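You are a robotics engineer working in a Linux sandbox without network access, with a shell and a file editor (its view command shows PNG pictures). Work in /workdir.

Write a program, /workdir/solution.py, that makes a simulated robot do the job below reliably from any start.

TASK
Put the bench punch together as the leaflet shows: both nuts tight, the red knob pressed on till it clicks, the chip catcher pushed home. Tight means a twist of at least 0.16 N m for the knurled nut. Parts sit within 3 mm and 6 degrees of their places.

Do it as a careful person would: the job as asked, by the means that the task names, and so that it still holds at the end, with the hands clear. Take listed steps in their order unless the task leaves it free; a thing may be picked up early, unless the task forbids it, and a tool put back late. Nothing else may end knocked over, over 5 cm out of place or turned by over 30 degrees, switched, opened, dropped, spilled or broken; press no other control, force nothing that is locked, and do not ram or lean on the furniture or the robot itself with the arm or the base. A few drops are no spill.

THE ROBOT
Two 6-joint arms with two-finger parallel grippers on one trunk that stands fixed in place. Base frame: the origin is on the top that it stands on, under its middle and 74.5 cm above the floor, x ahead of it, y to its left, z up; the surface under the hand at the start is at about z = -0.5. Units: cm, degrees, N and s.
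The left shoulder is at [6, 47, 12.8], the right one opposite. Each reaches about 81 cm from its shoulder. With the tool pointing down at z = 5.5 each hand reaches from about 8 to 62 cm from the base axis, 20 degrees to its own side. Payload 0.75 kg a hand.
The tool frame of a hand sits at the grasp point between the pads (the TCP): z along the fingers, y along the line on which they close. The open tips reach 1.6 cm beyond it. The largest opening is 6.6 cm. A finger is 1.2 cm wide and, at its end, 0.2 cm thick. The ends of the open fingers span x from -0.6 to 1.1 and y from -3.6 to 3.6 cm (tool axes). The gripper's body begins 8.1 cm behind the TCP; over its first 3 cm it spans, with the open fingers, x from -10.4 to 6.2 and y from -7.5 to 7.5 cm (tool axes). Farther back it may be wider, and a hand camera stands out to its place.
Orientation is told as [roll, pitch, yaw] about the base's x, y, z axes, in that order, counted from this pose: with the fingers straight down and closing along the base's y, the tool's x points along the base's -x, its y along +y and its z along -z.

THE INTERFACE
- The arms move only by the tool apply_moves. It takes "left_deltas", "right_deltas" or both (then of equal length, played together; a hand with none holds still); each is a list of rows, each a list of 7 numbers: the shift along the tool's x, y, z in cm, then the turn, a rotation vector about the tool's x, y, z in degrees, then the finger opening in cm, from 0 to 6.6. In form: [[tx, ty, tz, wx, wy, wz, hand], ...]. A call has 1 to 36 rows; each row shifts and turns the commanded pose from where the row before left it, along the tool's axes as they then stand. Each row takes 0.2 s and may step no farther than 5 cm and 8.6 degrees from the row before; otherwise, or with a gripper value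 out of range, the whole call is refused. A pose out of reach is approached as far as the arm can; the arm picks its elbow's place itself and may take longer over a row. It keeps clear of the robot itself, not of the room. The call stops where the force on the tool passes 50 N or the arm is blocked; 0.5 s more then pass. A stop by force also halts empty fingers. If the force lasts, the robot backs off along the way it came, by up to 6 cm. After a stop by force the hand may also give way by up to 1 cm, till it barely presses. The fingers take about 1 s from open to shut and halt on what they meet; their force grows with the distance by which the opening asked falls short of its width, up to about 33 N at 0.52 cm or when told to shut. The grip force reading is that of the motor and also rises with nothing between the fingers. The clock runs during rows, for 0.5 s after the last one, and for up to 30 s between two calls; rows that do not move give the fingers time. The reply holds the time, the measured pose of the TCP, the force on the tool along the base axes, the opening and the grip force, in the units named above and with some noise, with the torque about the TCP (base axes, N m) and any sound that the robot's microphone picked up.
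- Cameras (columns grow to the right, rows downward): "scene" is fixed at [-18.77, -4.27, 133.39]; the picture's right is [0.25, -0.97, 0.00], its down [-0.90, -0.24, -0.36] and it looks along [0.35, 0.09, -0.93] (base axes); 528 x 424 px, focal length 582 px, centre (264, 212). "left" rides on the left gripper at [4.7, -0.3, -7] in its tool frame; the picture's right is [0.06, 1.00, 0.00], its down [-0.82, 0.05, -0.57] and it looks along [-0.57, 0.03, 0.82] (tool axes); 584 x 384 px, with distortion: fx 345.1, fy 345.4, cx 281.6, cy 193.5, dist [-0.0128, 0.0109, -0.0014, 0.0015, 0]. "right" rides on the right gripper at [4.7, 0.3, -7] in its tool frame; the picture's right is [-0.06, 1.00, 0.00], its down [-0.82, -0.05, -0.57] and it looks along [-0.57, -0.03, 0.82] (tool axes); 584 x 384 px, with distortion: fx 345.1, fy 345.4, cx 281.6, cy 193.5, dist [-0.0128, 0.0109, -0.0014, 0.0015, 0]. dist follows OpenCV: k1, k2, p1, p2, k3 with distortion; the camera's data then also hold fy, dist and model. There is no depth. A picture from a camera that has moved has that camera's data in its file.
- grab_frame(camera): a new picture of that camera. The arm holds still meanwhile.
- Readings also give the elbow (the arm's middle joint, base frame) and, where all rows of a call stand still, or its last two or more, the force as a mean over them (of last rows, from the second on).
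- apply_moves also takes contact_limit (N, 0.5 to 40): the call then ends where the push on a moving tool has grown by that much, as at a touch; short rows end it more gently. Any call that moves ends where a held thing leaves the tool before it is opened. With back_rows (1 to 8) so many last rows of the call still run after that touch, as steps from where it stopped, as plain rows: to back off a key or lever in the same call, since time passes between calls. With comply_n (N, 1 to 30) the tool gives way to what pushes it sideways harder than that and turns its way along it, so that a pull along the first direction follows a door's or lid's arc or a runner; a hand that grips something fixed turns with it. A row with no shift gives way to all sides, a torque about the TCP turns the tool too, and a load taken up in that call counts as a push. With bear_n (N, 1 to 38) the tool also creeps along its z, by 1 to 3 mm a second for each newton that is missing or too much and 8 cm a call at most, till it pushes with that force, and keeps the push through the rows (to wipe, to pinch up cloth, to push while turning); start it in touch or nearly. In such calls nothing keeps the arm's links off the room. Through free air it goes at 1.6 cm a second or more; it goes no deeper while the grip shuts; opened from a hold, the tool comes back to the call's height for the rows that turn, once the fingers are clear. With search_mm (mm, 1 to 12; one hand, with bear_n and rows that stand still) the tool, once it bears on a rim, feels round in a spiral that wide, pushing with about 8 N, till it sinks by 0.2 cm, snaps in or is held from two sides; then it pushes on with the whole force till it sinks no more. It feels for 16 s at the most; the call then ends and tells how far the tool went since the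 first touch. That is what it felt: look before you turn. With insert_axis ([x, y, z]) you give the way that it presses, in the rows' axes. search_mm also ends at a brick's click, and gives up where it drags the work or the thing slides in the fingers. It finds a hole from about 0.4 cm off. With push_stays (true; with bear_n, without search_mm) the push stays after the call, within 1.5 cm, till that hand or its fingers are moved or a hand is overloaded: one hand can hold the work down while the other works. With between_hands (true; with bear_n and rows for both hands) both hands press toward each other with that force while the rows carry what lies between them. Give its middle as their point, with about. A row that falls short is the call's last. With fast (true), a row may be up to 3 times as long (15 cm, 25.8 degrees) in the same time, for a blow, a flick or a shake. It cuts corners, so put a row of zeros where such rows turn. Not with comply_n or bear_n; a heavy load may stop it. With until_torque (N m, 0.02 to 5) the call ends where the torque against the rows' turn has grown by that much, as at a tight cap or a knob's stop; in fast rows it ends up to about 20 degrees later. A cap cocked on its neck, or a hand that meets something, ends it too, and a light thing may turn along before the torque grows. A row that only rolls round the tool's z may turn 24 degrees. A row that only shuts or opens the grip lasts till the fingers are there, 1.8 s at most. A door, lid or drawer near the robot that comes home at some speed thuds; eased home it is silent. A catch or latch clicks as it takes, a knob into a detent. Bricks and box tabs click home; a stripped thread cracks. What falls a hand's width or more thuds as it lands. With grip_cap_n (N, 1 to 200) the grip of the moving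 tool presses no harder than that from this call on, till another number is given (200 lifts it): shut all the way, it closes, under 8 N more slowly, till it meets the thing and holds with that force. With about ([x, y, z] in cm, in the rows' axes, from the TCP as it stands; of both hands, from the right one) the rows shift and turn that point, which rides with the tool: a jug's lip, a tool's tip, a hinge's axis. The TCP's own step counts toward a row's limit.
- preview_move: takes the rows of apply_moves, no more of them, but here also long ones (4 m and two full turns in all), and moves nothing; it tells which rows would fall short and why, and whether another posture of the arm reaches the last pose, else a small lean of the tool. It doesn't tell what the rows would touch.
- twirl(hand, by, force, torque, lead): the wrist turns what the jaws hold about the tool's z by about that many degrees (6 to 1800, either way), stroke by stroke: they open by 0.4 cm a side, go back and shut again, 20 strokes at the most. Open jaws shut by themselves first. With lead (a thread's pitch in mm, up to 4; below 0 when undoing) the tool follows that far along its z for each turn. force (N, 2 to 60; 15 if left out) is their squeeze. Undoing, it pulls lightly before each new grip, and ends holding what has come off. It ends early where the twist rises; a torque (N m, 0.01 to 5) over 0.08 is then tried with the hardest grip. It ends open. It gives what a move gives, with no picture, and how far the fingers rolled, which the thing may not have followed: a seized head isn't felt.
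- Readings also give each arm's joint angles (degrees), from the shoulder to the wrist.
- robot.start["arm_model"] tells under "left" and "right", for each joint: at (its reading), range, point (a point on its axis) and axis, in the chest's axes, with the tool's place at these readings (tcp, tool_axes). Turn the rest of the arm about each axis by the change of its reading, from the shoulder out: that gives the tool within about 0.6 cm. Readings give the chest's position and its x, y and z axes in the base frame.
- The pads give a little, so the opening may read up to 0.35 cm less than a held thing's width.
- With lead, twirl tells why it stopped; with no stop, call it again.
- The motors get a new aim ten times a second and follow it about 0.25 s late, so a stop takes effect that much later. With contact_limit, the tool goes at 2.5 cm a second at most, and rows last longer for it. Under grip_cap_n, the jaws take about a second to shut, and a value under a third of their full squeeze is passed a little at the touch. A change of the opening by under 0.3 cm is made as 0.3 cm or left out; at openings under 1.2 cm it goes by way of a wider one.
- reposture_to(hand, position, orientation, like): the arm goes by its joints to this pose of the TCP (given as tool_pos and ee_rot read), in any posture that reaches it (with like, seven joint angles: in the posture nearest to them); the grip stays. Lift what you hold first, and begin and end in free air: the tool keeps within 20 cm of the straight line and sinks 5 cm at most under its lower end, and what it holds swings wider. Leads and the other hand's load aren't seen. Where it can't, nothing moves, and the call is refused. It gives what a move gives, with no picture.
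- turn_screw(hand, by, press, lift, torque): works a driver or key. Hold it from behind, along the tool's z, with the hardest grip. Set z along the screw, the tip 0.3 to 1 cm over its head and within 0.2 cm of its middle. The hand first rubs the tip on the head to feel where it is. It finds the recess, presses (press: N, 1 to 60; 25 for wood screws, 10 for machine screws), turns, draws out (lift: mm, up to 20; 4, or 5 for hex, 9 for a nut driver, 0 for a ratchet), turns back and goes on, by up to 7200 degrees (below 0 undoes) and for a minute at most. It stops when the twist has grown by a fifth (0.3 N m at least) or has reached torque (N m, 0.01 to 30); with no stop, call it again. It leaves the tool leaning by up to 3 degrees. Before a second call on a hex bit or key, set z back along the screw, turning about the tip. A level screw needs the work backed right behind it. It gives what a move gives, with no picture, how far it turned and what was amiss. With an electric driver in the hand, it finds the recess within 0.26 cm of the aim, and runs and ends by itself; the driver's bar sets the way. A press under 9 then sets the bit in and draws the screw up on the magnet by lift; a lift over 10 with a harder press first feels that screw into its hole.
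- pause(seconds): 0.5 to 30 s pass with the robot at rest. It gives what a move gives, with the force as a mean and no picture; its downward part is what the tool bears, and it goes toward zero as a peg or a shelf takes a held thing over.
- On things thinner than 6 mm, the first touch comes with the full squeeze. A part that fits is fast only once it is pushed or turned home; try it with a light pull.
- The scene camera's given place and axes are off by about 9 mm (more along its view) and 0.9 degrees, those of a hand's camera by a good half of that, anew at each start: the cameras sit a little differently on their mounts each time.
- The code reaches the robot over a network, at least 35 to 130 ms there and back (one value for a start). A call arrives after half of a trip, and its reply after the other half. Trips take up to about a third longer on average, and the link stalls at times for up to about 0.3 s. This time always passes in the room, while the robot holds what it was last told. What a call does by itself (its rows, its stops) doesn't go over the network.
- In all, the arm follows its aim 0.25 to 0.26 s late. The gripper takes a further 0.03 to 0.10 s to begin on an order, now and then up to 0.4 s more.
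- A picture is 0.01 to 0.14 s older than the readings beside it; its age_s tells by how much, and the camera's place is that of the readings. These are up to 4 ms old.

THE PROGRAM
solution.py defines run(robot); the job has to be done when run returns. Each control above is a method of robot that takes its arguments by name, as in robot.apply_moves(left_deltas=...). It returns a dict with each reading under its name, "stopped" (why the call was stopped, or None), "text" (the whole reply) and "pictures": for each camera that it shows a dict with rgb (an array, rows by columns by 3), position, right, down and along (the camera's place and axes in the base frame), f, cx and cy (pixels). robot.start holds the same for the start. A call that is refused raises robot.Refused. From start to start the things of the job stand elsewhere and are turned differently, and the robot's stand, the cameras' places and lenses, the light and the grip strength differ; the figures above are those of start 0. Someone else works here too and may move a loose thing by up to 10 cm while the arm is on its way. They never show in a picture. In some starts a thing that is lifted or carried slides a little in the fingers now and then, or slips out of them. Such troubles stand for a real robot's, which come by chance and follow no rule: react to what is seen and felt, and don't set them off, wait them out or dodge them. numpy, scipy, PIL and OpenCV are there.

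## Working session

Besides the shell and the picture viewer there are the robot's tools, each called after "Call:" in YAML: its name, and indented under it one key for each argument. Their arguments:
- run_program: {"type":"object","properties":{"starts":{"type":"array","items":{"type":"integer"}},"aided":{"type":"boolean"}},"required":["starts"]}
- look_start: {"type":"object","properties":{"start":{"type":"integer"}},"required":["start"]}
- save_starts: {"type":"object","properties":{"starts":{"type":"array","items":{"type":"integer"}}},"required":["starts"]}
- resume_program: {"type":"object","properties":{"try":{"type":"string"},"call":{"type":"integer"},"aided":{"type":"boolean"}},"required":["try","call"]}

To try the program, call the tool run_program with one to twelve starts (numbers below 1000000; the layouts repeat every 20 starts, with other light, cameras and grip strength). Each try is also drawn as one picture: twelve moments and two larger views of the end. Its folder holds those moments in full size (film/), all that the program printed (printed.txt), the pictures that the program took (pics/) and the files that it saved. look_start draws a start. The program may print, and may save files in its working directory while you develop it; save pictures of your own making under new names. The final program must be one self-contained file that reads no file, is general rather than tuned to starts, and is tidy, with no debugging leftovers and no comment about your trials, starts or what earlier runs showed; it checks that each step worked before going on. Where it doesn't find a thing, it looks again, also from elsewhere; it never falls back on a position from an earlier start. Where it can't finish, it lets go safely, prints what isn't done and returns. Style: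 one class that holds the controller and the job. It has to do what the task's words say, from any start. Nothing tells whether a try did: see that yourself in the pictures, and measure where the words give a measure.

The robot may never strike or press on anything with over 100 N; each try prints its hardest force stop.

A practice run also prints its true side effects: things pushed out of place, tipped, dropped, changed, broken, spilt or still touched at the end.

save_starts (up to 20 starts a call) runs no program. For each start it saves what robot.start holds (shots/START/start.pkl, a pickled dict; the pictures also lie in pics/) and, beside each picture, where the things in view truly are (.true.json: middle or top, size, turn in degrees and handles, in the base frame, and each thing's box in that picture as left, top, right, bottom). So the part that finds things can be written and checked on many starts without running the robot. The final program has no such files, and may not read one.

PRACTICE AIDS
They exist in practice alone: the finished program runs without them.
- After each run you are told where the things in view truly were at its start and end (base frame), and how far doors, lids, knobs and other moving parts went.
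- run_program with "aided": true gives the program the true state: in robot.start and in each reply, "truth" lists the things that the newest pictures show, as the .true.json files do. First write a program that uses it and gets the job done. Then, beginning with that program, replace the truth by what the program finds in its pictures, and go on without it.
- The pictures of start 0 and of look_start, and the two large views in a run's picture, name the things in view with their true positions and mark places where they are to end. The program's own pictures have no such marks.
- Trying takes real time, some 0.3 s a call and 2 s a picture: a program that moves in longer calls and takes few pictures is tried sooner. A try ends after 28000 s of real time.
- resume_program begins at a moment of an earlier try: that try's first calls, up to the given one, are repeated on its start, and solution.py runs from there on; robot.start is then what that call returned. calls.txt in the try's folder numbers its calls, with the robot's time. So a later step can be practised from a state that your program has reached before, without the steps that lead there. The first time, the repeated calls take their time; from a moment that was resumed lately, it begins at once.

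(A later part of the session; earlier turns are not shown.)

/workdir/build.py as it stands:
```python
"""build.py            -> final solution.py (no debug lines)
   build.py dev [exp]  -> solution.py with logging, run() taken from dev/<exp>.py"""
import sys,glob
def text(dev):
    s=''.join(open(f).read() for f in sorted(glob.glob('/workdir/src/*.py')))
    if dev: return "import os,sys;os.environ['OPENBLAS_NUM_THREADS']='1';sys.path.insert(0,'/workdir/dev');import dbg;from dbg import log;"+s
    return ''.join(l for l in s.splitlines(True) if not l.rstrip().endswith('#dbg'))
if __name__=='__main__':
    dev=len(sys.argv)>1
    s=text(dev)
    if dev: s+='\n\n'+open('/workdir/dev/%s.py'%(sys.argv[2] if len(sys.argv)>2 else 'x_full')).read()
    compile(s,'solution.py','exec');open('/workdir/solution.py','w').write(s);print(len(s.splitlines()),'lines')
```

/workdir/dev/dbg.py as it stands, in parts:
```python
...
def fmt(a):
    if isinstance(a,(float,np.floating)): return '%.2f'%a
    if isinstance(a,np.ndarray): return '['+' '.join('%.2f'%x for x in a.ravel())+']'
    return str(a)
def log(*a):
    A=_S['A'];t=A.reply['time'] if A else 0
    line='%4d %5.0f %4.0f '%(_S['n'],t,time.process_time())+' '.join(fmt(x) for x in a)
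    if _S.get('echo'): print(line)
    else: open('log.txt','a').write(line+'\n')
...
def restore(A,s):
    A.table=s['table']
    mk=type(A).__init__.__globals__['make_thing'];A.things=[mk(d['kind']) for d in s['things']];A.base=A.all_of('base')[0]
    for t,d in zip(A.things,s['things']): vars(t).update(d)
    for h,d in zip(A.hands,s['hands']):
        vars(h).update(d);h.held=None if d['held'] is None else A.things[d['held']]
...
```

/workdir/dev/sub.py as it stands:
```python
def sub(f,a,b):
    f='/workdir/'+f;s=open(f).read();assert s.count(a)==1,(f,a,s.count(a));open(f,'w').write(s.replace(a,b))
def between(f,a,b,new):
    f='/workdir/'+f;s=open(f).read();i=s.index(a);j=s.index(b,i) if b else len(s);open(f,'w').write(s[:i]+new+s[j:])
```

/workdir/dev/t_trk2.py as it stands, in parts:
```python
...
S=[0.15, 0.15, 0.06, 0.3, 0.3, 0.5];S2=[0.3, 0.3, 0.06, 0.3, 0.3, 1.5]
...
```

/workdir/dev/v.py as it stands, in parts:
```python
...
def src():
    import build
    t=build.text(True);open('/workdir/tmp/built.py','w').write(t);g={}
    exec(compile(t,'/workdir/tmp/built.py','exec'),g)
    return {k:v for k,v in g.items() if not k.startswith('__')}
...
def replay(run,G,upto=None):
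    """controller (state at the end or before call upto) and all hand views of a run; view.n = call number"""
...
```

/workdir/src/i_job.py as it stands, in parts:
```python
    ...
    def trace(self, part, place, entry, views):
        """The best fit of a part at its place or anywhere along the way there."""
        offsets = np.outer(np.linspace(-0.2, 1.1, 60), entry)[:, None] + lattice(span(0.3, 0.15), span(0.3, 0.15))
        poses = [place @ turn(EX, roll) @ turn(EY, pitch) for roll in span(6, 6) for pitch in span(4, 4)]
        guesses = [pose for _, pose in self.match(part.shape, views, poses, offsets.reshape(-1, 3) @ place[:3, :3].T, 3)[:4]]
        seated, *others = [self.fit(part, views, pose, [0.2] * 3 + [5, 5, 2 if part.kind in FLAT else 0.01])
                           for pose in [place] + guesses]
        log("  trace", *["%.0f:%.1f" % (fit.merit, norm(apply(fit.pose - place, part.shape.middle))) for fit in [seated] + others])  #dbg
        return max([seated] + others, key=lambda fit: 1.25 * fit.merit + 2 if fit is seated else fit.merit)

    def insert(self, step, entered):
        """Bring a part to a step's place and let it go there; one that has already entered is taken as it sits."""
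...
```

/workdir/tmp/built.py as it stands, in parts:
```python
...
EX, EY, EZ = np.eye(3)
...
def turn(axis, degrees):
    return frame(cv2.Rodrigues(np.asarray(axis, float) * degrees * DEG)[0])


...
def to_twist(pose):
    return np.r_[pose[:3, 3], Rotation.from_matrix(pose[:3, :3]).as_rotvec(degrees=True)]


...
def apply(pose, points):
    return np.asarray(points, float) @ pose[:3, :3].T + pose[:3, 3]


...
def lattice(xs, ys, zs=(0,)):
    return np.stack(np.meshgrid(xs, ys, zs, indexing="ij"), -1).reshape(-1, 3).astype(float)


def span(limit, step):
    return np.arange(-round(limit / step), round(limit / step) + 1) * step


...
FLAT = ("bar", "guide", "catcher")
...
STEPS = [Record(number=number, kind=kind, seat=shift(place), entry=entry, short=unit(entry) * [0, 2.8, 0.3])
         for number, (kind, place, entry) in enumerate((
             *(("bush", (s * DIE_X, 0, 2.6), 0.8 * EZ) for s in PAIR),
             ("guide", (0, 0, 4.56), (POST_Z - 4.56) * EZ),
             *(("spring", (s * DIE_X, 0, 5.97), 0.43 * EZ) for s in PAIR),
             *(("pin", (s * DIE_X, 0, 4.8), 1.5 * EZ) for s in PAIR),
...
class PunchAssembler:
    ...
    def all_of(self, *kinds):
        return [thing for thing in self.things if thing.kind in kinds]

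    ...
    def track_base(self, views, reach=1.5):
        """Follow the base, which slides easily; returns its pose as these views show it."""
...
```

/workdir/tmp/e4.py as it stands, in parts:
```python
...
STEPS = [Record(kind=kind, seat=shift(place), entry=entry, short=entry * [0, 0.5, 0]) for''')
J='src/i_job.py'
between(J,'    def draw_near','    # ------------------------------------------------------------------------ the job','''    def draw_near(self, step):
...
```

View /workdir/tmp/a.png

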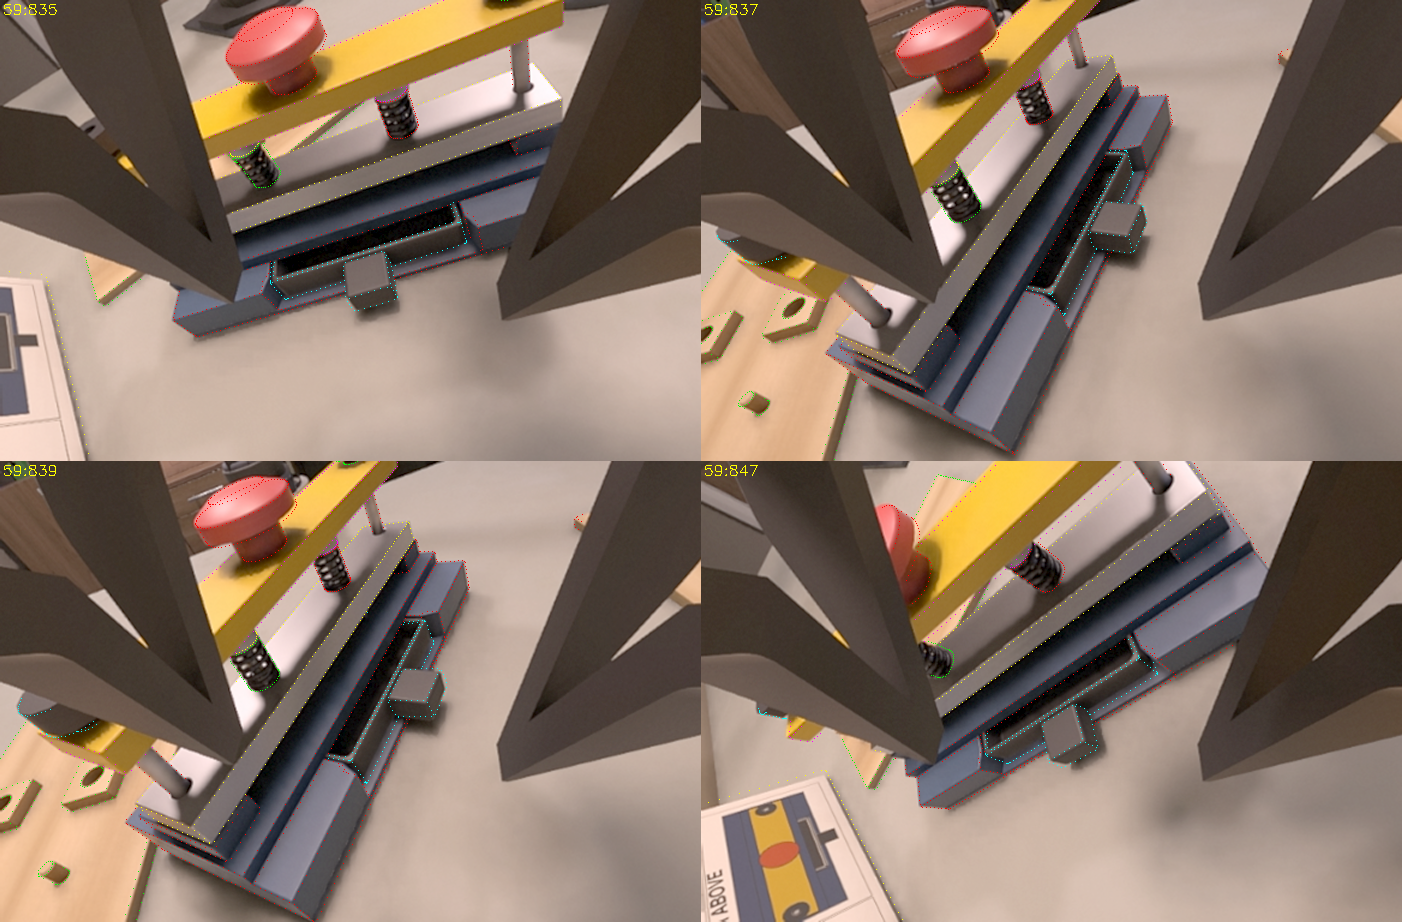

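```bash
cd /workdir && grep -n -A3 "def span" src/*.py; cat > tmp/e.py <<'E'
import sys; sys.path.insert(0,'dev')
from sub import *
f='src/i_job.py'
sub(f,'''        poses = [place @ turn(EX, roll) @ turn(EY, pitch) for roll in span(6, 6) for pitch in span(4, 4)]
''','''        play = 0.2 if part.kind == "catcher" else 5
        poses = [place @ turn(EX, roll) @ turn(EY, pitch) for roll, pitch, _ in lattice(span(play, play), span(play, play))]
''')
sub(f,'''[0.2] * 3 + [5, 5, 2 if part.kind in FLAT else 0.01]''','''[0.2] * 3 + [play, play, 2 if part.kind in FLAT else 0.01]''')
E
python3 tmp/e.py; sed -n 30,62p dev/v.py; cat > dev/t_cat.py <<'E'
from v import *
import dbg,glob,re
G=src();globals().update(G)
for run in sys.argv[1:]:
    A,V,C=replay(run,G);S={c['n']:c for c in C}
    ns=[int(l.split()[0]) for l in open('/workdir/runs/%s/log.txt'%run) if 'confirm catcher' in l]
    for n in ns:
        ks=sorted(k for k in V.idx if k<=n)[-2:]
        dbg.restore(A,pickle.loads(S[n]['state']))
        views=[V[k] for k in ks]
        for v in views: v.hand=[h for h in A.hands if h.name==v.hand.name][0]
        part=A.all_of('catcher')[0];step=STEPS[11]
        place=A.track_base(views,3)@step.seat
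        f=A.trace(part,place,step.entry,views)
        print(run,n,'%.2f %.1f off %.2f'%(f.share,f.merit,norm(apply(f.pose-place,part.shape.middle))),dbg.fmt(to_twist(inv(place)@f.pose)))
E
cd dev && python3 t_cat.py 039_start59 039_start52 039_start53 039_start54 039_start55 039_start56 039_start57 2>&1 | grep -E "^039|Error|line"
```

```text
src/b_edges.py:244:def span(limit, step):
src/b_edges.py-245-    return np.arange(-round(limit / step), round(limit / step) + 1) * step
            u=int(round((u-x0+.5)*zoom-.5));v=int(round((v-y0+.5)*zoom-.5))
            if 0<=u<im.shape[1] and 0<=v<im.shape[0]: im[v:v+1+(zoom>=2),u:u+1+(zoom>=2)]=colors[k%len(colors)]
    return im
class Still:
    Refused=ValueError
    def __init__(s,start): s.start=start
def at(run,n,G):
    """controller as it stood before call n"""
    import dbg
    C=dbg.calls('/workdir/runs/'+run);first=C[0].get('first') or C[0]['reply']
    A=G['PunchAssembler'](Still(first));c=[c for c in C if c['n']==n][0];dbg.restore(A,pickle.loads(c['state']));dbg._S['echo']=True
    return A,c,C
def replay(run,G,upto=None):
    """controller (state at the end or before call upto) and all hand views of a run; view.n = call number"""
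    import dbg,os
    C=dbg.calls('/workdir/runs/'+run);first=C[0].get('first') or C[0]['reply']
    A=G['PunchAssembler'](Still(first));dbg._S['echo']=True
    c=[c for c in C if c.get('state') and (upto is None or c['n']<=upto)][-1];dbg.restore(A,pickle.loads(c['state']))
    files=[f for f in sorted(glob.glob(f'/workdir/runs/{run}/pics/*.png'),key=lambda f:int(os.path.basename(f).split('_')[0])) if not os.path.basename(f).startswith('000_')]
    grabs=[c for c in C if c['name']=='grab_frame'];files=files[len(files)-len(grabs):] if C[0].get('first') else files
    class V(dict):
        def __missing__(s,n):
            c,f=s.idx[n];cam=c['kw']['camera'];p=dict(c['reply']['pictures'][cam]);p['rgb']=cv2.imread(f)[:,:,::-1]
            v=G['make_view'](p);v.n=n;v.file=f;v.picture=p;v.hand=None;v.load=None;v.fixed=np.linalg.inv(G['camera_pose'](p))
            if cam!='scene':
                S=pickle.loads(c['state']);st=S['hands'][cam=='right'];h=A.hands[cam=='right']
                v.hand,v.read,v.width=h,G['inverse'](h.chain,G['camera_pose'](p)@h.told_mount),st['width']
                v.load=None if st['held'] is None else (G['make_thing'](S['things'][st['held']]['kind']),st['grip'])
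                G['mask_fingers'](v,h.finger_mount,st['width'])
            s[n]=v;return v
    views=V();views.idx={c['n']:(c,f) for c,f in zip(grabs,files)}
    return A,views,C
def closeups(run):
039_start59 837 0.66 35.9 off 0.12 [-0.05 0.11 0.01 0.04 0.06 0.16]
039_start59 839 0.67 36.3 off 0.18 [0.02 0.17 -0.07 0.06 0.07 0.08]
039_start59 845 0.54 20.6 off 0.16 [-0.01 0.16 0.03 0.25 -0.00 -0.17]
039_start59 847 0.70 42.5 off 0.28 [-0.08 0.22 -0.16 0.12 -0.09 -0.03]
039_start59 877 0.66 36.3 off 0.16 [-0.09 0.08 -0.11 0.04 0.04 -0.10]
039_start52 891 0.67 30.5 off 0.17 [0.00 0.11 -0.14 0.04 -0.01 -0.28]
039_start53 846 0.76 46.9 off 0.14 [-0.12 0.08 0.02 -0.01 0.06 0.32]
039_start54 744 0.58 25.6 off 0.17 [0.05 -0.01 0.16 0.02 -0.08 -0.53]
039_start55 962 0.62 31.8 off 0.06 [0.03 0.00 0.05 -0.04 -0.00 -0.43]
039_start56 1338 0.00 -0.0 off 0.00 [-0.00 -0.00 0.00 0.00 0.00 0.00]
039_start56 1340 0.00 -0.0 off 0.00 [-0.00 -0.00 0.00 0.00 0.00 0.00]
039_start56 1439 0.72 40.6 off 0.13 [0.00 0.11 -0.07 0.06 0.04 -0.05]
039_start57 811 0.74 45.6 off 0.11 [-0.03 0.08 -0.07 0.05 -0.02 0.08]
```

```bash
cd /workdir && cat src/f_move.py
```

```text
class PunchAssembler:
    """Drives both arms and puts the bench punch together."""

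    def __init__(self, robot):
        self.robot, self.cause, self.home = robot, None, None
        self.troubles = (RuntimeError, LookupError, ValueError, robot.Refused)
        self.hands = [Record(name=name, chain=make_chain(robot.start, name), offsets=np.zeros(6), play=-SAG,
                             sag=SAG, opening=OPEN, held=None, tried=[], bound_for=[]) for name in SIDES]
        self.things = [make_thing(kind) for kind in SHAPES if kind not in ROUND]
        self.base = self.all_of("base")[0]
        self.sightings, self.last_seen, self.heard = [], {}, ""
        self.table = -0.5
        self.take_readings(robot.start)
        for hand in self.hands:
            hand.aim = hand.read.copy()
            hand.told_mount = inv(camera_pose(robot.start["pictures"][hand.name])) @ forward(hand.chain, hand.read)
            hand.mount = hand.finger_mount = hand.told_mount

    def all_of(self, *kinds):
        return [thing for thing in self.things if thing.kind in kinds]

    # ------------------------------------------------------------------------ talking to the robot

    def take_readings(self, reply):
        self.reply = reply
        self.heard += str(reply.get("heard", ""))
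        for hand in self.hands:
            rotation = Rotation.from_euler("xyz", reply[hand.name + "_ee_rot"], degrees=True).as_matrix()
            joints = np.array(reply[hand.name + "_joint angles"])[hand.chain.used] * hand.chain.signs
            finer = inverse(hand.chain, frame(rotation, reply[hand.name + "_tool_pos"]) @ FINGERS_DOWN)
            hand.read = finer if finer is not None and np.abs(finer - joints).max() < 2 else joints
            hand.width = reply[hand.name + "_width"]

    def joints(self, hand):
        return hand.read + hand.offsets

    def tool(self, hand):
        return forward(hand.chain, self.joints(hand))

    def other(self, hand):
        return self.hands[self.hands[0] is hand]

    def rows_through(self, hand, aims):
        """Rows that lead through the aims, which are joint angles as the motors count them."""
        pose, rows = forward(hand.chain, hand.aim), []
        for aim in aims:
            goal = forward(hand.chain, aim)
            step = to_twist(inv(pose) @ goal)
            widest = 23.5 if norm(step[:5]) < 1e-7 else 8.4
            for left in range(int(max(norm(step[:3]) / 4.8, norm(step[3:]) / widest)) + 1, 0, -1):
                following = blend(pose, goal, 1 / left)
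                rows.append([*np.round(to_twist(inv(pose) @ following), 6).tolist(), float(hand.opening)])
                pose = following
            hand.play, hand.aim = np.clip(hand.play + aim - hand.aim, -FRICTION_LAG, FRICTION_LAG), np.array(aim)
        return rows

    def send(self, hand, aims, touching=False, brace=None, **options):
        """Take an arm through its aims, and the other one meanwhile to the aim brace; False if they were stopped.

        A joint lags its aim by its play within the friction, which follows from the aims, and by its sag under
        weight, which is learned from every move in free air. A stop takes the strain off both arms.
        """
        rows, partner = self.rows_through(hand, aims), self.other(hand)
        moves = {hand.name + "_deltas": rows}
        if brace is not None:
            moves[partner.name + "_deltas"] = self.rows_through(partner, [*np.linspace(partner.aim, brace, len(rows))[1:], brace])
        for first in range(0, len(rows), 36):
            batch = {name: deltas[first:first + 36] for name, deltas in moves.items()}
            self.take_readings(self.robot.apply_moves(**batch, **options))
            if self.reply["stopped"] or "out of reach" in self.reply["text"]:
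                for arm in self.hands if self.reply["stopped"] else [hand]:
                    arm.aim, arm.sag, arm.play = arm.read.copy(), SAG, -SAG
                return False
        if not touching:
            hand.sag = hand.aim - hand.read - hand.play
        return True

    def set_opening(self, hand, opening):
        hand.opening = float(np.clip(opening, 0, OPEN))
        self.send(hand, [hand.aim] * 2)

    # ------------------------------------------------------------------------ reach and clearance

    def solve(self, hand, pose):
        """Joint angles for a pose of the tool, or None unless it lies comfortably within reach."""
        joints = inverse(hand.chain, pose)
        if joints is None or joints[2] < 30 or joints[4] < 12 or abs(joints[3]) > 110:
            return None
        read = joints - hand.offsets
        return joints if np.all((read > hand.chain.limits[:, 0] + 4) & (read < hand.chain.limits[:, 1] - 4)) else None

    def arm_spheres(self, hand, joints, spheres):
        frames = link_frames(hand.chain, joints)
        links = [frames[a][:3, 3] + share * (frames[a + 1][:3, 3] - frames[a][:3, 3])
                 for a, share in ((2, 0.8), (2, 0.6), (2, 0.4), (2, 0.2), (2, 0))]
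        return np.vstack([apply(frames[-1], spheres[:, :3]), links]), np.r_[spheres[:, 3], [4.0] * len(links)]

    def clearances(self, hand, path, opening, load=None, ignore=()):
        """For each set of joint angles, the room around each sphere of the arm and of a load (thing, grip)."""
        spheres = gripper_spheres(opening, inv(hand.mount)[:3, 3])
        if load:
            points = load[0].shape.points
            points = apply(load[1], points[::1 + len(points) // 90])
            spheres = np.vstack([spheres, np.c_[points, np.zeros(len(points))]])
        placed = [self.arm_spheres(hand, joints, spheres) for joints in path]
        centres, radii = np.vstack([centre for centre, _ in placed]), placed[0][1]
        room = np.minimum(centres[:, 2] - self.table, self.room_at(centres, ignore))
        partner = self.other(hand)
        for joints in [self.joints(partner), *partner.bound_for]:
            others, sizes = self.arm_spheres(partner, joints, gripper_spheres(partner.width, inv(partner.mount)[:3, 3]))
            room = np.minimum(room, (cdist(centres, others) - sizes).min(1) - ARM_GAP)
        return room.reshape(len(path), -1) - radii

    def room_at(self, points, ignore=()):
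        """Distance from points to the robot's stand and all things known to lie about."""
        room = distance_to(STAND, points)
        for thing in self.things:
            if thing.pose is not None and not any(thing is skipped for skipped in ignore):
                local = apply(inv(thing.pose), points)
                near = np.all((local > thing.shape.low - 8) & (local < thing.shape.high + 8), axis=1)
                if near.any():
                    room[near] = np.minimum(room[near], distance_to(thing.shape, local[near]))
        return room

    def fouls_stand(self, hand, joints, opening):
        """Whether the robot would stop short of a posture so as to keep clear of its own body."""
        centres, radii = self.arm_spheres(hand, joints, gripper_spheres(opening, inv(hand.mount)[:3, 3]))
        if (distance_to(STAND, centres) - radii).min() > 4:
            return False
        poses = [forward(hand.chain, aim) for aim in np.linspace(hand.aim, joints - hand.offsets + [0, 0, 0.7, 0, -0.7, 0], 6)]
        rows = [[*to_twist(inv(a) @ b).tolist(), float(min(opening, OPEN))] for a, b in zip(poses, poses[1:])]
        return " %d (row" % len(rows) in self.robot.preview_move(**{hand.name + "_deltas": rows})["text"]

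    def load_of(self, hand):
        return (hand.held, hand.grip) if hand.held else None

    # ------------------------------------------------------------------------ moving

    def raised(self, hand, joints, height):
        """Joint angles with the tool at least so high above the table, drawn in where the reach needs it."""
        pose = forward(hand.chain, joints)
        rise = self.table + height - pose[2, 3]
        if rise <= 0:
            return joints
        inward = unit((hand.chain.shoulder - pose[:3, 3]) * [1, 1, 0])
        for pull in (0, 0.15, 0.3, 0.5):
            higher = self.solve(hand, shift(rise * (EZ + pull * inward)) @ pose)
            if higher is not None and np.abs(higher - joints).max() < 90:
                return higher
        return joints - np.eye(6)[1] * rise / max(norm(pose[:3, 3] - hand.chain.shoulder), 30) / DEG

    def drawn_back(self, hand, joints, distance):
        """Joint angles with the tool drawn back along its fingers, where the reach allows it."""
        behind = self.solve(hand, forward(hand.chain, joints) @ shift(0, 0, -distance))
        return behind if behind is not None and np.abs(behind - joints).max() < 45 else joints

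    def leg(self, hand, a, b, pace):
        """Joint angles from a to b in rows of at most about pace cm, easing in and out."""
        ends = [forward(hand.chain, joints)[:3, 3] for joints in (a, (a + b) / 2, b)]
        length = max(norm(np.diff(ends, axis=0), axis=1).sum(), 0.4 * np.abs(b - a).max())
        shares = np.linspace(0, 1, int(1.3 * length / pace + np.sqrt(length / pace)) + 2)[1:]
        return [a + (b - a) * (share - 0.8 * np.sin(2 * np.pi * share) / (2 * np.pi)) for share in shares]

    def route(self, hand, goal):
        """Corner points of the lowest way to the goal that keeps clear of everything, or None."""
        start, best = self.joints(hand), (-np.inf, None)
        for back, detour, height in sorted(itertools.product((0, 7), range(6), (0, 7, 11, 15, 19, 23, 28)),
                                           key=lambda way: (way[1] > 1, way[0], way[2])):
            first, last = self.drawn_back(hand, start, back), self.drawn_back(hand, goal, back)
            a, b = self.raised(hand, first, height), self.raised(hand, last, height)
            folded = self.raised(hand, (a + b) / 2 + [0, -18, 26, 0, -8, 0], height)
            midway = (a, folded, np.r_[a[:5], b[5]], np.r_[b[:5], a[5]], np.r_[folded[:5], b[5]],
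                      self.parked(hand))[detour]
            corners = [start, first, a, midway, b, last, goal]
            path = [start] + [joints for a, b in zip(corners, corners[1:]) for joints in self.leg(hand, a, b, 2.0)]
            room = self.clearances(hand, path, hand.width, self.load_of(hand)).min(1)
            gone = np.r_[0, np.cumsum(np.abs(np.diff(path, axis=0)).max(1))]
            wanted = np.minimum(TRAVEL_GAP, np.minimum(room[0] + 0.04 * gone, room[-1] + 0.04 * (gone[-1] - gone)) - 0.1)
            spare = (room - wanted).min()
            if spare >= 0:
                return corners
            if np.all(room > np.minimum(wanted - 0.3, 0.9)):
                best = max(best, (spare, corners), key=lambda option: option[0])
        return best[1]

    def travel(self, hand, goal):
        """Take a clear way to the goal. A sag far from the usual means that the robot has shifted its own aim."""
        drift = hand.sag - np.clip(hand.sag, SAG - 0.7, SAG + 0.7)
        hand.aim, hand.sag = hand.aim - drift, hand.sag - drift
        corners = self.route(hand, goal)
        if corners is None:
            raise RuntimeError("no clear way for the %s arm" % hand.name)
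        path = [joints for a, b in zip(corners, corners[1:]) if np.abs(b - a).max() > 1e-6
                for joints in self.leg(hand, a, b, 2.8 if hand.held else 3.8)]
        if path and not self.follow(hand, path):
            raise RuntimeError("the %s arm was stopped on its way" % hand.name)

    def parked(self, hand):
        return np.array([12 * SIDES[hand.name], -22, 105, 0, 90, np.clip(self.joints(hand)[5], -90, 90)])

    def park(self, *hands):
        for hand in hands:
            if np.abs(self.joints(hand) - self.parked(hand))[:3].max() > 5:
                self.travel(hand, self.parked(hand))

    def strain(self, hand, force):
        """How far the soft joints must be aimed beyond where they are for the fingertips to push by a force (N)."""
        wrench = np.r_[force, np.cross(self.tool(hand)[:3, :3] @ PADS, force)] / 100
        return wrench @ jacobian(hand.chain, self.joints(hand)) / STIFFNESS

    def follow(self, hand, path, force=(0, 0, 0), wiggle=0, **options):
        """Take the joints through true angles, allowing for their sag and friction and for a force to push with.

        Meanwhile the wrist may wiggle by some degrees.
        """
        aims, play, last, strain = [], hand.play, self.joints(hand), self.strain(hand, force)
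        for row, joints in enumerate(path, 1 - len(path)):
            way = np.clip((joints - last) / 0.12, -1, 1)
            play = play + way ** 2 * (np.sign(way) * FRICTION_LAG - play)
            last = np.where(np.abs(way) == 1, joints, last)
            aims.append(joints - hand.offsets + hand.sag + play + strain + wiggle * np.sin(row * WIGGLE_RATES))
        return self.send(hand, aims + aims[-1:], **options)

    def reach(self, hand, pose):
        joints = inverse(hand.chain, pose)
        if joints is None:
            raise RuntimeError("out of the %s arm's reach" % hand.name)
        return joints

    def glide(self, hand, pose, pace=1.0, **options):
        """Move the tool straight from where it truly is to a pose, by pace cm a row."""
        here = self.tool(hand)
        count = int(norm(to_twist(inv(here) @ pose) * np.repeat([1, 0.1], 3)) / pace) + 1
        return self.follow(hand, [self.reach(hand, blend(here, pose, (row + 1) / count)) for row in range(count)], **options)

    def sneak(self, hand, pose, away):
        """Come to a pose exactly: from a little way off, with every joint turning one way only, in ever shorter steps."""
        goal, sag = self.reach(hand, pose), hand.sag
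        way = goal - self.reach(hand, shift(away) @ pose)
        way = np.where(way < 0, -1, 1) * np.maximum(np.abs(way), RUN_UP)
        self.follow(hand, np.linspace(self.joints(hand), goal - 1.3 * way, 4)[1:])
        for stage, share in enumerate((0.75, 0.3, 0, 0)):
            start = self.joints(hand)
            rest = goal - share * way - start
            if stage == 3 and (self.tool(hand) - pose)[:3, 3] @ unit(away) < 0.13:
                break
            ahead = rest * way <= 0
            lag = np.where(ahead, hand.play, np.sign(way) * FRICTION_LAG) + hand.sag - hand.offsets
            aims = list(np.linspace(start, start + rest * ~ahead, 6)[1:] + lag)
            self.send(hand, aims + aims[-1:], touching=stage == 3)
            if (self.tool(hand) - forward(hand.chain, goal - share * way))[:3, 3] @ unit(away) > 0.8 + share:
                hand.sag = sag
                self.glide(hand, shift(away) @ self.tool(hand))
                raise RuntimeError("the %s hand met something" % hand.name)
        log("    sneak", stage, apply(self.tool(hand) - pose, PADS), (self.joints(hand) - goal) * np.sign(way))  #dbg

    def roll(self, hand, angle, pace, **options):
        """Turn the wrist alone to an angle, by pace degrees a row."""
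        rows = int(abs(angle - hand.aim[5]) / pace) + 1
        return self.send(hand, np.linspace(hand.aim, np.r_[hand.aim[:5], angle], rows + 1)[1:], True, **options)

    def aim_beyond(self, hand, joints, force):
        """The aim at which the fingertips push by a force (N, base axes) once the joints are at the given angles."""
        lag = joints - self.joints(hand) + self.strain(hand, force)
        return hand.read + hand.sag + lag + np.clip(lag, -FRICTION_LAG, FRICTION_LAG)

    def lean(self, hand, aim, **options):
        return self.send(hand, [*np.linspace(hand.aim, aim, 6)[1:], aim], touching=True, **options)

    def bear(self, hand, force):
        """Stay in place and push by a force; False if the fingertips found nothing firm."""
        before = self.tool(hand)
        self.lean(hand, self.aim_beyond(hand, self.joints(hand), force))
        log("  bear", force, np.array(self.reply[hand.name + "_wrist_force"]), (self.tool(hand) - before)[:3, 3])  #dbg
        return norm((self.tool(hand) - before)[:3, 3]) < 1
```

```bash
cd /workdir && cat src/d_parts.py
```

```text
# ---------------------------------------------------------------------------- the things on the bench
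# Each thing's frame is in the middle of its underside, z up as the leaflet shows it. The base's slot faces -y.

POST_X, DIE_X = 10.2, 4.0
FLOOR_Z, ROOF_Z, DECK_Z, PEDESTAL_Z, SHOULDER_Z, POST_Z = 0.52, 2.52, 3.4, 4.49, 10.75, 11.92
PAIR = (-1, 1)
ROUND = ("bush", "spring", "pin", "nut", "knob")
FLAT = ("bar", "guide", "catcher")
BOARDS = ("parts board", "bar board")
FIXTURES = ("base", *BOARDS)
SOLID = ("base", *FLAT, *ROUND)
ROUND_PARTS = 9
TIGHT, WRIST_FRICTION = 0.16, 0.12                            # N m
HOLD_DOWN = 28                                                # N on the base while the catcher goes in
SEATED = 0.35                                                 # how near its place a part may be let go
TRIES = 6                                                     # of each step
SURE = 18                                                     # merit of a fit that leaves no doubt


def mirrored(x0, x1, *rest):
    return [(-x1, -x0, *rest), (x0, x1, *rest)]


SHAPES = {
    "base": make_shape(
        boxes=[(-11.8, 11.8, -5, 5, 0.22, FLOOR_Z), *mirrored(6.04, 11.8, -5, 5, 0.4, ROOF_Z),
               *mirrored(5.65, 7, -3.95, 4.9, 0.4, ROOF_Z), (-7, 7, 3.5, 5, 0.4, ROOF_Z),
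               (-11.8, 11.8, -2.98, 5, ROOF_Z, DECK_Z), (-10, 10, 1.36, 2.97, DECK_Z, PEDESTAL_Z),
               *mirrored(9.14, 11.54, -1.98, 2.97, DECK_Z, PEDESTAL_Z)],
        rods=[(s * POST_X, 0, 0.395, PEDESTAL_Z, POST_Z - 0.05) for s in PAIR],
        rings=[(s * DIE_X, 0, 0.76, DECK_Z) for s in PAIR]),
    "bush": make_shape(rods=[(0, 0, 0.67, 0, 0.82), (0, 0, 1.1, 0.8, 1.7)],
                       rings=[(0, 0, 0.31, 0), (0, 0, 0.31, 1.7)], spacing=0.13),
    "guide": make_shape(boxes=[(-11.39, 11.39, -1.79, 1.79, 0, 1.36)],
                        rods=[(s * DIE_X, 0, 0.45, 1.36, 1.8) for s in PAIR],
                        rings=[(s * x, 0, r, z) for s in PAIR for x, r, z in (
                            (POST_X, 0.42, 0), (POST_X, 0.42, 1.36), (DIE_X, 0.31, 0), (DIE_X, 0.31, 1.8))]),
    "spring": make_shape(rods=[(0, 0, 0.82, 0.08, 2.32)], rings=[(0, 0, 0.64, 0.08), (0, 0, 0.64, 2.32)], spacing=0.13),
    "pin": make_shape(rods=[(0, 0, 0.3, 0.08, 3.62), (0, 0, 0.85, 3.6, 4.6)], rings=[(0, 0, 0.75, 4.7)], spacing=0.13),
    "bar": make_shape(boxes=[(-11.38, 11.38, -1.99, 1.99, 0, 1.09)], rods=[(0, 0, 0.4, 1.09, 2.05)],
                      rings=[(s * POST_X, 0, 0.44, z) for s in PAIR for z in (0, 1.09)]),
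    "nut": make_shape(rods=[(0, 0, 0.81, 0, 0.42), (0, 0, 1.34, 0.4, 1.4)],
                      rings=[(0, 0, 0.43, 0), (0, 0, 0.43, 1.4)], spacing=0.13),
    "knob": make_shape(rods=[(0, 0, 1.11, 0, 1.35), (0, 0, 2.17, 1.33, 2.18)], rings=[(0, 0, 1.27, 2.7)], spacing=0.2),
    "catcher": make_shape(boxes=[(-5.4, 5.4, -2.15, 4.42, 0, 0.2), *mirrored(5.22, 5.4, -2.15, 4.42, 0, 1.8),
                                 (-5.4, 5.4, -2.15, -1.97, 0, 1.8), (-5.4, 5.4, 4.24, 4.42, 0, 1.8),
                                 (-1.18, 1.18, -4.45, -2.15, 0.25, 1.5)]),
    "parts board": make_shape(
        boxes=[(-8.48, 8.48, -13.48, 13.48, 0, 0.8), *mirrored(1.91, 5.09, -4.09, -0.91, 0.8, 1.68),
               *mirrored(2.11, 4.89, 8.11, 10.89, 0.8, 3.58)],
        rods=[(s * 3.5, 3.5, 0.4, 0.8, 1.9) for s in PAIR],
        rings=[(s * 3.5, y, r, z) for s in PAIR for y, r, z in ((-2.5, 0.76, 1.68), (9.5, 0.345, 3.58))], spacing=0.4),
    "bar board": make_shape(boxes=[(-12.48, 12.48, -13.48, 13.48, 0, 0.8), *mirrored(6.1, 6.9, 0.05, 4.65, 0.8, 1.78),
                                   *mirrored(6.1, 6.9, 7.65, 12.2, 0.8, 1.78)], spacing=0.4),
    "leaflet": make_shape(boxes=[(-21, 21, 0, 29.7, -0.3, 0)], spacing=0.7),
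}

# The ways in which a round part may come to rest: its tilt, and in how many directions that is tried.
RESTS = {
    "bush": ((0, 1), (30, 6), (62, 12), (90, 12), (120, 12), (150, 6), (180, 1)),
    "spring": ((0, 1), (30, 6), (62, 12), (90, 13)),
    "pin": ((0, 1), (66, 24), (82, 24), (97, 24), (180, 1)),
    "nut": ((0, 1), (25, 6), (50, 12), (90, 12), (125, 12), (155, 6), (180, 1)),
    "knob": ((0, 1), (28, 8), (54, 14), (90, 14), (150, 8), (180, 1)),
}

# Where the pads can hold each part, how wide it is there, how it is turned between them, and how far it may pitch.
# Only the first hold serves to fit the part; the others serve to lay it down more handily.
ACROSS, ALONG = [turn(EZ, 0), turn(EZ, 180)], [turn(EZ, 90), turn(EZ, 270)]
ENDWISE = [spin @ turn(EX, 90) for spin in ACROSS]
HOLDS = {
    "base": [((0, 2.165, 4.15), 1.61, ACROSS, 40)],
    "bush": [((0, 0, z), 2.18, ACROSS[:1], 140) for z in (1.32, 0.95)] + [((0, 0.1, 0.85), 1.7, ENDWISE, 0)],
    "guide": [((x, 0, 0.7), 3.58, ACROSS[:1], 40) for x in (0, -2.2, 2.2)],
    "spring": [((0, 0, 1.3), 1.64, ACROSS[:1], 140), ((0, 0.1, 1.2), 2.4, ENDWISE, 0)],
    "pin": [((0, 0, z), 1.69, ACROSS[:1], 140) for z in (4.15, 3.8)] + [((0, 0.3, 2.35), 4.7, ENDWISE, 0)],
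    "bar": [((x, 0, 0.6), 3.98, ACROSS[:1], 40) for x in (0, -2.6, 2.6)],
    "nut": [((0, 0, z), 2.64, ACROSS[:1], 140) for z in (0.85, 0.55)] + [((0, 0.1, 0.7), 1.4, ENDWISE, 0)],
    "knob": [((0, 0, z), 4.36, ACROSS[:1], 140) for z in (1.6, 1.4)],
    "catcher": [((0, -3.6, 0.95), 2.36, ALONG, 40), ((0, 4.33, 1.0), 0.2, ACROSS, 40),
                *(((s * 5.31, 0.8, 1.0), 0.2, ALONG, 40) for s in PAIR)],
}

# The turns that leave a part looking the same.
SPINS = [turn(EZ, angle) for angle in range(0, 360, 15)]
SYMMETRIES = {**dict.fromkeys(ROUND, SPINS), "guide": SPINS[::12], "bar": SPINS[::12], "catcher": SPINS[:1],
              "spring": SPINS + [about(1.2 * EZ, turn(EY, 180)) @ spin for spin in SPINS]}

# The leaflet's steps: part, its place on the base, and where, seen from that place, it starts to fit.
# A part may be let go short of its place: it drops the rest of the way, or the catcher gets a new grip.
STEPS = [Record(number=number, kind=kind, seat=shift(place), entry=entry, short=unit(entry) * [0, 2.8, 0.3])
         for number, (kind, place, entry) in enumerate((
             *(("bush", (s * DIE_X, 0, 2.6), 0.8 * EZ) for s in PAIR),
             ("guide", (0, 0, 4.56), (POST_Z - 4.56) * EZ),
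             *(("spring", (s * DIE_X, 0, 5.97), 0.43 * EZ) for s in PAIR),
             *(("pin", (s * DIE_X, 0, 4.8), 1.5 * EZ) for s in PAIR),
             ("bar", (0, 0, 9.5), (POST_Z - 9.5) * EZ),
             *(("nut", (s * POST_X, 0, 10.7), (POST_Z - 10.7) * EZ) for s in PAIR),
             ("knob", (0, 0, 10.65), 0.9 * EZ),
             ("catcher", (0, -2.3, FLOOR_Z + 0.1), -7.1 * EY)))]

# How deep a part has to be on its posts or in its slot to stay there when it is let go.
CAUGHT_AT = {"guide": 0.4, "bar": 0.4, "nut": 0.15, "knob": 0.4, "catcher": 0.7}

# The places (x, y) that the left hand's camera looks at to see its half of the bench.
SURVEY = np.array([(15, 14), (28, 14), (41, 14), (41, 27), (28, 27), (15, 27), (20, 38), (30, 40), (41, 40)])
WIDE_SURVEY = np.array([(11, 30), (11, 10), (25, 5), (38, 5), (36, 20), (24, 22), (26, 37), (28, 52), (42, 48), (48, 35), (48, 20)])


def make_thing(kind, pose=None, merit=0):
    return Record(kind=kind, shape=SHAPES[kind], pose=pose, merit=merit, step=None)


def mating_spots(kind):
    """The spots of a part, in its own frame, that have to meet a post, a hole or the slot."""
    return np.outer(PAIR, EX) * POST_X if kind in ("guide", "bar") else np.zeros((1, 3))


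def middle_of(thing):
    return apply(thing.pose, thing.shape.middle)


def resting(shape, attitude):
    """A shape in an attitude, with its middle over the origin and its lowest point at z = 0."""
    x, y, _ = apply(attitude, shape.middle)
    return shift(-x, -y, -apply(attitude, shape.points)[:, 2].min()) @ attitude
```

```bash
cd /workdir && sed -i 's/("catcher", (0, -2.3, FLOOR_Z + 0.1), -7.1 \* EY)/("catcher", (0, -2.25, FLOOR_Z + 0.1), -7.15 * EY)/' src/d_parts.py && grep -n '"catcher", (0, -2' src/d_parts.py && cp -r src tmp/src_040 && python3 build.py dev x_full && cat dev/x_full.py
```

```text
102:             ("catcher", (0, -2.25, FLOOR_Z + 0.1), -7.15 * EY)))]
1929 lines
import traceback
def run(robot):
    robot=dbg.Spy(robot);A=PunchAssembler(robot);dbg._S['A']=A
    try: A.assemble()
    except Exception: log(traceback.format_exc());print('EXC')
```

Call:
run_program:
  starts: [61,62,63,69,71,78]
  aided: true

```text
start 61: the program ran to its end; ended at 2300 s after 1114 calls; force stops 0; side effects: none; picture: runs/040_start61/film.png
truly, at the start (base frame, cm): bench punch base middle [26.3, 1.4, 5.0], turned -33.0 degrees; chip catcher middle [22.2, 42.2, 0.7], turned -142.0 degrees; guide block middle [46.1, 35.6, 1.2], turned -80.0 degrees; press bar middle [36.8, 33.5, 1.9], turned -93.0 degrees; die bush middle [25.9, -12.8, 0.0], turned -5.0 degrees; punch spring middle [30.5, -17.1, 1.0], turned 34.0 degrees; cutter pin middle [39.1, -15.9, 2.2], turned 150.0 degrees; die bush middle [39.0, -24.7, 0.7], turned -88.0 degrees; punch spring middle [14.5, -14.5, -0.2], turned -95.0 degrees; cutter pin middle [28.9, -30.1, 2.2], turned -131.0 degrees; knurled nut middle [17.6, -20.0, 0.5], turned 89.0 degrees; knurled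 nut middle [21.1, -29.9, 0.5], turned -54.0 degrees; palm knob middle [27.5, 24.2, 1.2], turned -58.0 degrees; punch bar board middle [32.4, 29.5, -0.1], turned -95.0 degrees; punch parts board middle [29.3, -22.9, 0.8], turned -95.0 degrees; punch leaflet middle [57.5, -0.3, 12.3], turned -92.0 degrees
truly, at the end (base frame, cm): bench punch base middle [26.3, 1.4, 5.0], turned -33.0 degrees; chip catcher middle [25.0, -0.5, 0.6], turned -34.0 degrees; guide block middle [26.3, 1.5, 4.5], turned -33.0 degrees; press bar middle [26.3, 1.3, 9.6], turned -33.0 degrees; die bush middle [29.6, -0.8, 2.5], turned -26.0 degrees; punch spring middle [23.0, 3.7, 6.2], turned 44.0 degrees; cutter pin middle [23.0, 3.7, 6.2], turned -154.0 degrees; die bush middle [23.0, 3.5, 2.5], turned 76.0 degrees; punch spring middle [29.7, -0.8, 6.2], turned 38.0 degrees; cutter pin middle [29.7, -0.7, 6.2], turned -105.0 degrees; knurled nut middle [17.8, 7.0, 10.5], turned 25.0 degrees; knurled nut middle [34.8, -4.2, 10.5], turned -32.0 degrees; palm knob middle [26.3, 1.3, 11.1], turned -77.0 degrees; punch bar board middle [32.4, 29.5, -0.1], turned -95.0 degrees; punch parts board middle [29.3, -22.9, 0.8], turned -95.0 degrees
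The bench punch is together.

start 62: the program ran to its end; ended at 1788 s after 1150 calls; force stops 0; side effects: none; picture: runs/040_start62/film.png
truly, at the start (base frame, cm): bench punch base middle [28.4, 2.4, 5.8], turned -77.0 degrees; chip catcher middle [25.2, 33.8, 1.5], turned 97.0 degrees; guide block middle [43.2, 41.3, 2.3], turned -89.0 degrees; press bar middle [32.6, 34.7, 2.3], turned -83.0 degrees; die bush middle [41.1, -15.3, 1.5], turned 71.0 degrees; punch spring middle [21.2, -14.4, 1.8], turned -4.0 degrees; cutter pin middle [20.6, -17.6, 3.0], turned 96.0 degrees; die bush middle [36.6, -11.6, 0.8], turned -1.0 degrees; punch spring middle [24.5, -25.6, 1.8], turned -54.0 degrees; cutter pin middle [38.0, -22.8, 3.0], turned 158.0 degrees; knurled nut middle [26.5, -12.9, 1.0], turned 57.0 degrees; knurled nut middle [17.8, -28.9, 0.9], turned -32.0 degrees; palm knob middle [25.8, 24.4, 2.0], turned 176.0 degrees; punch parts board middle [32.5, -22.5, 1.6], turned -94.0 degrees; punch leaflet middle [60.3, 1.2, 13.1], turned -91.0 degrees; punch bar board middle [34.1, 31.5, 0.7], turned -83.0 degrees
truly, at the end (base frame, cm): bench punch base middle [28.4, 2.4, 5.8], turned -77.0 degrees; chip catcher middle [26.2, 1.9, 1.4], turned -77.0 degrees; guide block middle [28.5, 2.5, 5.3], turned 103.0 degrees; press bar middle [28.4, 2.4, 10.4], turned -76.0 degrees; punch spring middle [27.6, 6.4, 7.0], turned -5.0 degrees; punch spring middle [29.4, -1.4, 7.0], turned -24.0 degrees; knurled nut middle [26.1, 12.3, 11.3], turned 97.0 degrees; knurled nut middle [30.8, -7.5, 11.3], turned -142.0 degrees; palm knob middle [28.4, 2.4, 11.9], turned 161.0 degrees; punch bar board middle [34.1, 31.5, 0.7], turned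 -83.0 degrees; punch parts board middle [32.5, -22.6, 1.6], turned -93.0 degrees
The bench punch is together.

start 63: the program ran to its end; ended at 1748 s after 852 calls; force stops 0; side effects: none; picture: runs/040_start63/film.png
truly, at the start (base frame, cm): bench punch base middle [30.8, -0.8, 5.1], turned -15.0 degrees; chip catcher middle [26.0, 31.4, 0.8], turned 39.0 degrees; guide block middle [48.6, 29.2, 0.7], turned -124.0 degrees; press bar middle [36.1, 24.5, 2.0], turned -92.0 degrees; die bush middle [24.0, -35.7, 0.8], turned 128.0 degrees; punch spring middle [37.5, -20.4, 1.1], turned -145.0 degrees; cutter pin middle [41.4, -34.4, 2.3], turned 114.0 degrees; die bush middle [32.7, -23.1, 0.8], turned -25.0 degrees; punch spring middle [36.3, -29.0, 1.1], turned 148.0 degrees; cutter pin middle [23.5, -20.7, 2.3], turned 88.0 degrees; knurled nut middle [20.0, -26.2, 0.6], turned 142.0 degrees; knurled nut middle [18.0, -34.8, 0.3], turned 52.0 degrees; palm knob middle [22.6, 14.3, 1.3], turned -18.0 degrees; punch bar board middle [33.9, 24.6, 0.0], turned -92.0 degrees; punch parts board middle [32.3, -28.4, 0.9], turned -91.0 degrees; punch leaflet middle [57.9, -4.5, 12.4], turned -91.0 degrees
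truly, at the end (base frame, cm): bench punch base middle [29.9, -2.4, 5.1], turned -21.0 degrees; chip catcher middle [29.1, -4.5, 0.7], turned -21.0 degrees; guide block middle [29.9, -2.3, 4.6], turned 159.0 degrees; press bar middle [30.0, -2.4, 9.6], turned -21.0 degrees; die bush middle [26.1, -0.8, 2.6], turned 1.0 degrees; knurled nut middle [20.4, 1.3, 10.6], turned 153.0 degrees; knurled nut middle [39.4, -6.1, 10.6], turned -8.0 degrees; palm knob middle [30.0, -2.4, 11.2], turned -9.0 degrees; punch parts board middle [32.3, -28.4, 0.9], turned -91.0 degrees; punch bar board middle [34.1, 24.5, 0.0], turned -92.0 degrees
The bench punch is together.

start 69: the program ran to its end; ended at 1831 s after 876 calls; force stops 0; side effects: none; picture: runs/040_start69/film.png
truly, at the start (base frame, cm): bench punch base middle [33.1, -1.0, 5.0], turned -180.0 degrees; chip catcher middle [23.9, 27.3, 0.8], turned 91.0 degrees; guide block middle [42.0, 26.5, 1.8], turned -88.0 degrees; press bar middle [34.4, 26.2, 1.9], turned -88.0 degrees; die bush middle [25.0, -34.7, 0.7], turned -153.0 degrees; punch spring middle [29.7, -15.9, -0.1], turned -178.0 degrees; cutter pin middle [29.5, -22.8, 2.2], turned -9.0 degrees; die bush middle [35.0, -19.3, 0.7], turned 87.0 degrees; punch spring middle [38.0, -26.2, 1.1], turned 137.0 degrees; cutter pin middle [39.9, -10.9, 1.4], turned 48.0 degrees; knurled nut middle [20.1, -21.8, 0.1], turned -28.0 degrees; knurled nut middle [21.5, -28.0, 0.6], turned 82.0 degrees; palm knob middle [21.4, 13.9, 1.2], turned -8.0 degrees; punch bar board middle [32.2, 26.1, 0.0], turned -88.0 degrees; punch parts board middle [34.5, -26.3, 0.9], turned -88.0 degrees; punch leaflet middle [59.2, -2.6, 12.3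], turned -86.0 degrees
truly, at the end (base frame, cm): bench punch base middle [31.8, -3.2, 5.0], turned 166.0 degrees; chip catcher middle [32.4, -1.0, 0.6], turned 166.0 degrees; guide block middle [31.8, -3.2, 4.6], turned 166.0 degrees; press bar middle [31.9, -3.2, 9.6], turned 166.0 degrees; die bush middle [28.0, -2.2, 2.5], turned -110.0 degrees; punch spring middle [35.8, -4.2, 6.3], turned -32.0 degrees; cutter pin middle [35.8, -4.2, 6.2], turned 8.0 degrees; die bush middle [35.7, -4.1, 2.5], turned 118.0 degrees; punch spring middle [27.9, -2.3, 6.3], turned 166.0 degrees; cutter pin middle [28.0, -2.3, 6.2], turned 172.0 degrees; knurled nut middle [41.7, -5.6, 10.5], turned -34.0 degrees; knurled nut middle [21.9, -0.7, 10.5], turned 118.0 degrees; palm knob middle [31.9, -3.2, 11.1], turned 8.0 degrees; punch parts board middle [34.5, -26.3, 0.9], turned -87.0 degrees; punch bar board middle [32.2, 26.1, 0.0], turned -88.0 degrees
The bench punch is together.

start 71: the program ran to its end; ended at 1875 s after 1069 calls; force stops 0; side effects: none; picture: runs/040_start71/film.png
truly, at the start (base frame, cm): bench punch base middle [25.1, 3.7, 5.0], turned -178.0 degrees; chip catcher middle [15.3, 30.4, 0.7], turned 13.0 degrees; guide block middle [34.0, 23.5, 1.7], turned -92.0 degrees; press bar middle [26.4, 23.7, 1.9], turned -92.0 degrees; die bush middle [16.3, -20.4, 0.7], turned -171.0 degrees; punch spring middle [25.8, -24.3, 1.0], turned -133.0 degrees; cutter pin middle [34.0, -27.1, 2.2], turned 101.0 degrees; die bush middle [16.6, -35.8, 0.7], turned 3.0 degrees; punch spring middle [9.9, -33.6, -0.2], turned 91.0 degrees; cutter pin middle [33.4, -22.3, 2.2], turned 162.0 degrees; knurled nut middle [11.2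, -27.2, 0.1], turned -106.0 degrees; knurled nut middle [27.2, -19.8, 0.5], turned -21.0 degrees; palm knob middle [20.0, 19.7, 1.2], turned 144.0 degrees; punch bar board middle [24.2, 23.8, -0.1], turned -92.0 degrees; punch parts board middle [25.5, -27.9, 0.8], turned -89.0 degrees; punch leaflet middle [51.1, -5.1, 12.3], turned -89.0 degrees
truly, at the end (base frame, cm): bench punch base middle [24.9, 3.6, 5.0], turned -175.0 degrees; chip catcher middle [24.7, 5.9, 0.6], turned -175.0 degrees; guide block middle [24.8, 3.7, 4.5], turned 5.0 degrees; press bar middle [25.0, 3.7, 9.6], turned 5.0 degrees; punch spring middle [28.8, 4.1, 6.2], turned -84.0 degrees; punch spring middle [20.8, 3.4, 6.2], turned -70.0 degrees; knurled nut middle [35.1, 4.5, 10.5], turned 0.0 degrees; knurled nut middle [14.7, 2.8, 10.5], turned 14.0 degrees; palm knob middle [25.0, 3.7, 11.1], turned 135.0 degrees; punch parts board middle [25.5, -27.9, 0.8], turned -89.0 degrees; punch bar board middle [24.3, 23.7, -0.1], turned -92.0 degrees
The bench punch is together.

start 78: the program ran to its end; ended at 1735 s after 831 calls; force stops 0; side effects: none; picture: runs/040_start78/film.png
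truly, at the start (base frame, cm): bench punch base middle [28.0, -8.3, 5.1], turned -20.0 degrees; chip catcher middle [26.6, 34.3, 0.8], turned 6.0 degrees; guide block middle [44.3, 15.9, 1.7], turned 94.0 degrees; press bar middle [36.9, 23.7, 1.9], turned -93.0 degrees; die bush middle [40.6, -18.0, -0.1], turned 168.0 degrees; punch spring middle [23.6, -36.9, 1.1], turned -43.0 degrees; cutter pin middle [27.8, -21.8, 2.2], turned 78.0 degrees; die bush middle [35.1, -21.7, 0.7], turned 172.0 degrees; punch spring middle [27.3, -37.2, 1.1], turned -97.0 degrees; cutter pin middle [32.4, -32.2, 2.2], turned 42.0 degrees; knurled nut middle [23.2, -25.6, 0.6], turned -95.0 degrees; knurled nut middle [19.2, -31.5, 0.6], turned -61.0 degrees; palm knob middle [26.0, 25.1, 1.2], turned 68.0 degrees; punch bar board middle [34.7, 23.8, 0.0], turned -93.0 degrees; punch parts board middle [31.8, -29.9, 0.9], turned -95.0 degrees; punch leaflet middle [60.0, -8.4, 12.3], turned -93.0 degrees
truly, at the end (base frame, cm): bench punch base middle [27.9, -8.4, 5.1], turned -20.0 degrees; chip catcher middle [27.1, -10.6, 0.6], turned -20.0 degrees; guide block middle [27.9, -8.4, 4.6], turned -20.0 degrees; press bar middle [28.0, -8.5, 9.6], turned 160.0 degrees; punch spring middle [31.6, -9.7, 6.3], turned -18.0 degrees; punch spring middle [24.2, -6.9, 6.3], turned -57.0 degrees; knurled nut middle [18.3, -4.9, 10.5], turned -61.0 degrees; knurled nut middle [37.5, -12.0, 10.5], turned -43.0 degrees; palm knob middle [28.0, -8.5, 11.1], turned 49.0 degrees; punch parts board middle [31.8, -29.9, 0.9], turned -95.0 degrees; punch bar board middle [34.7, 23.8, 0.0], turned -93.0 degrees
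The bench punch is together.
```

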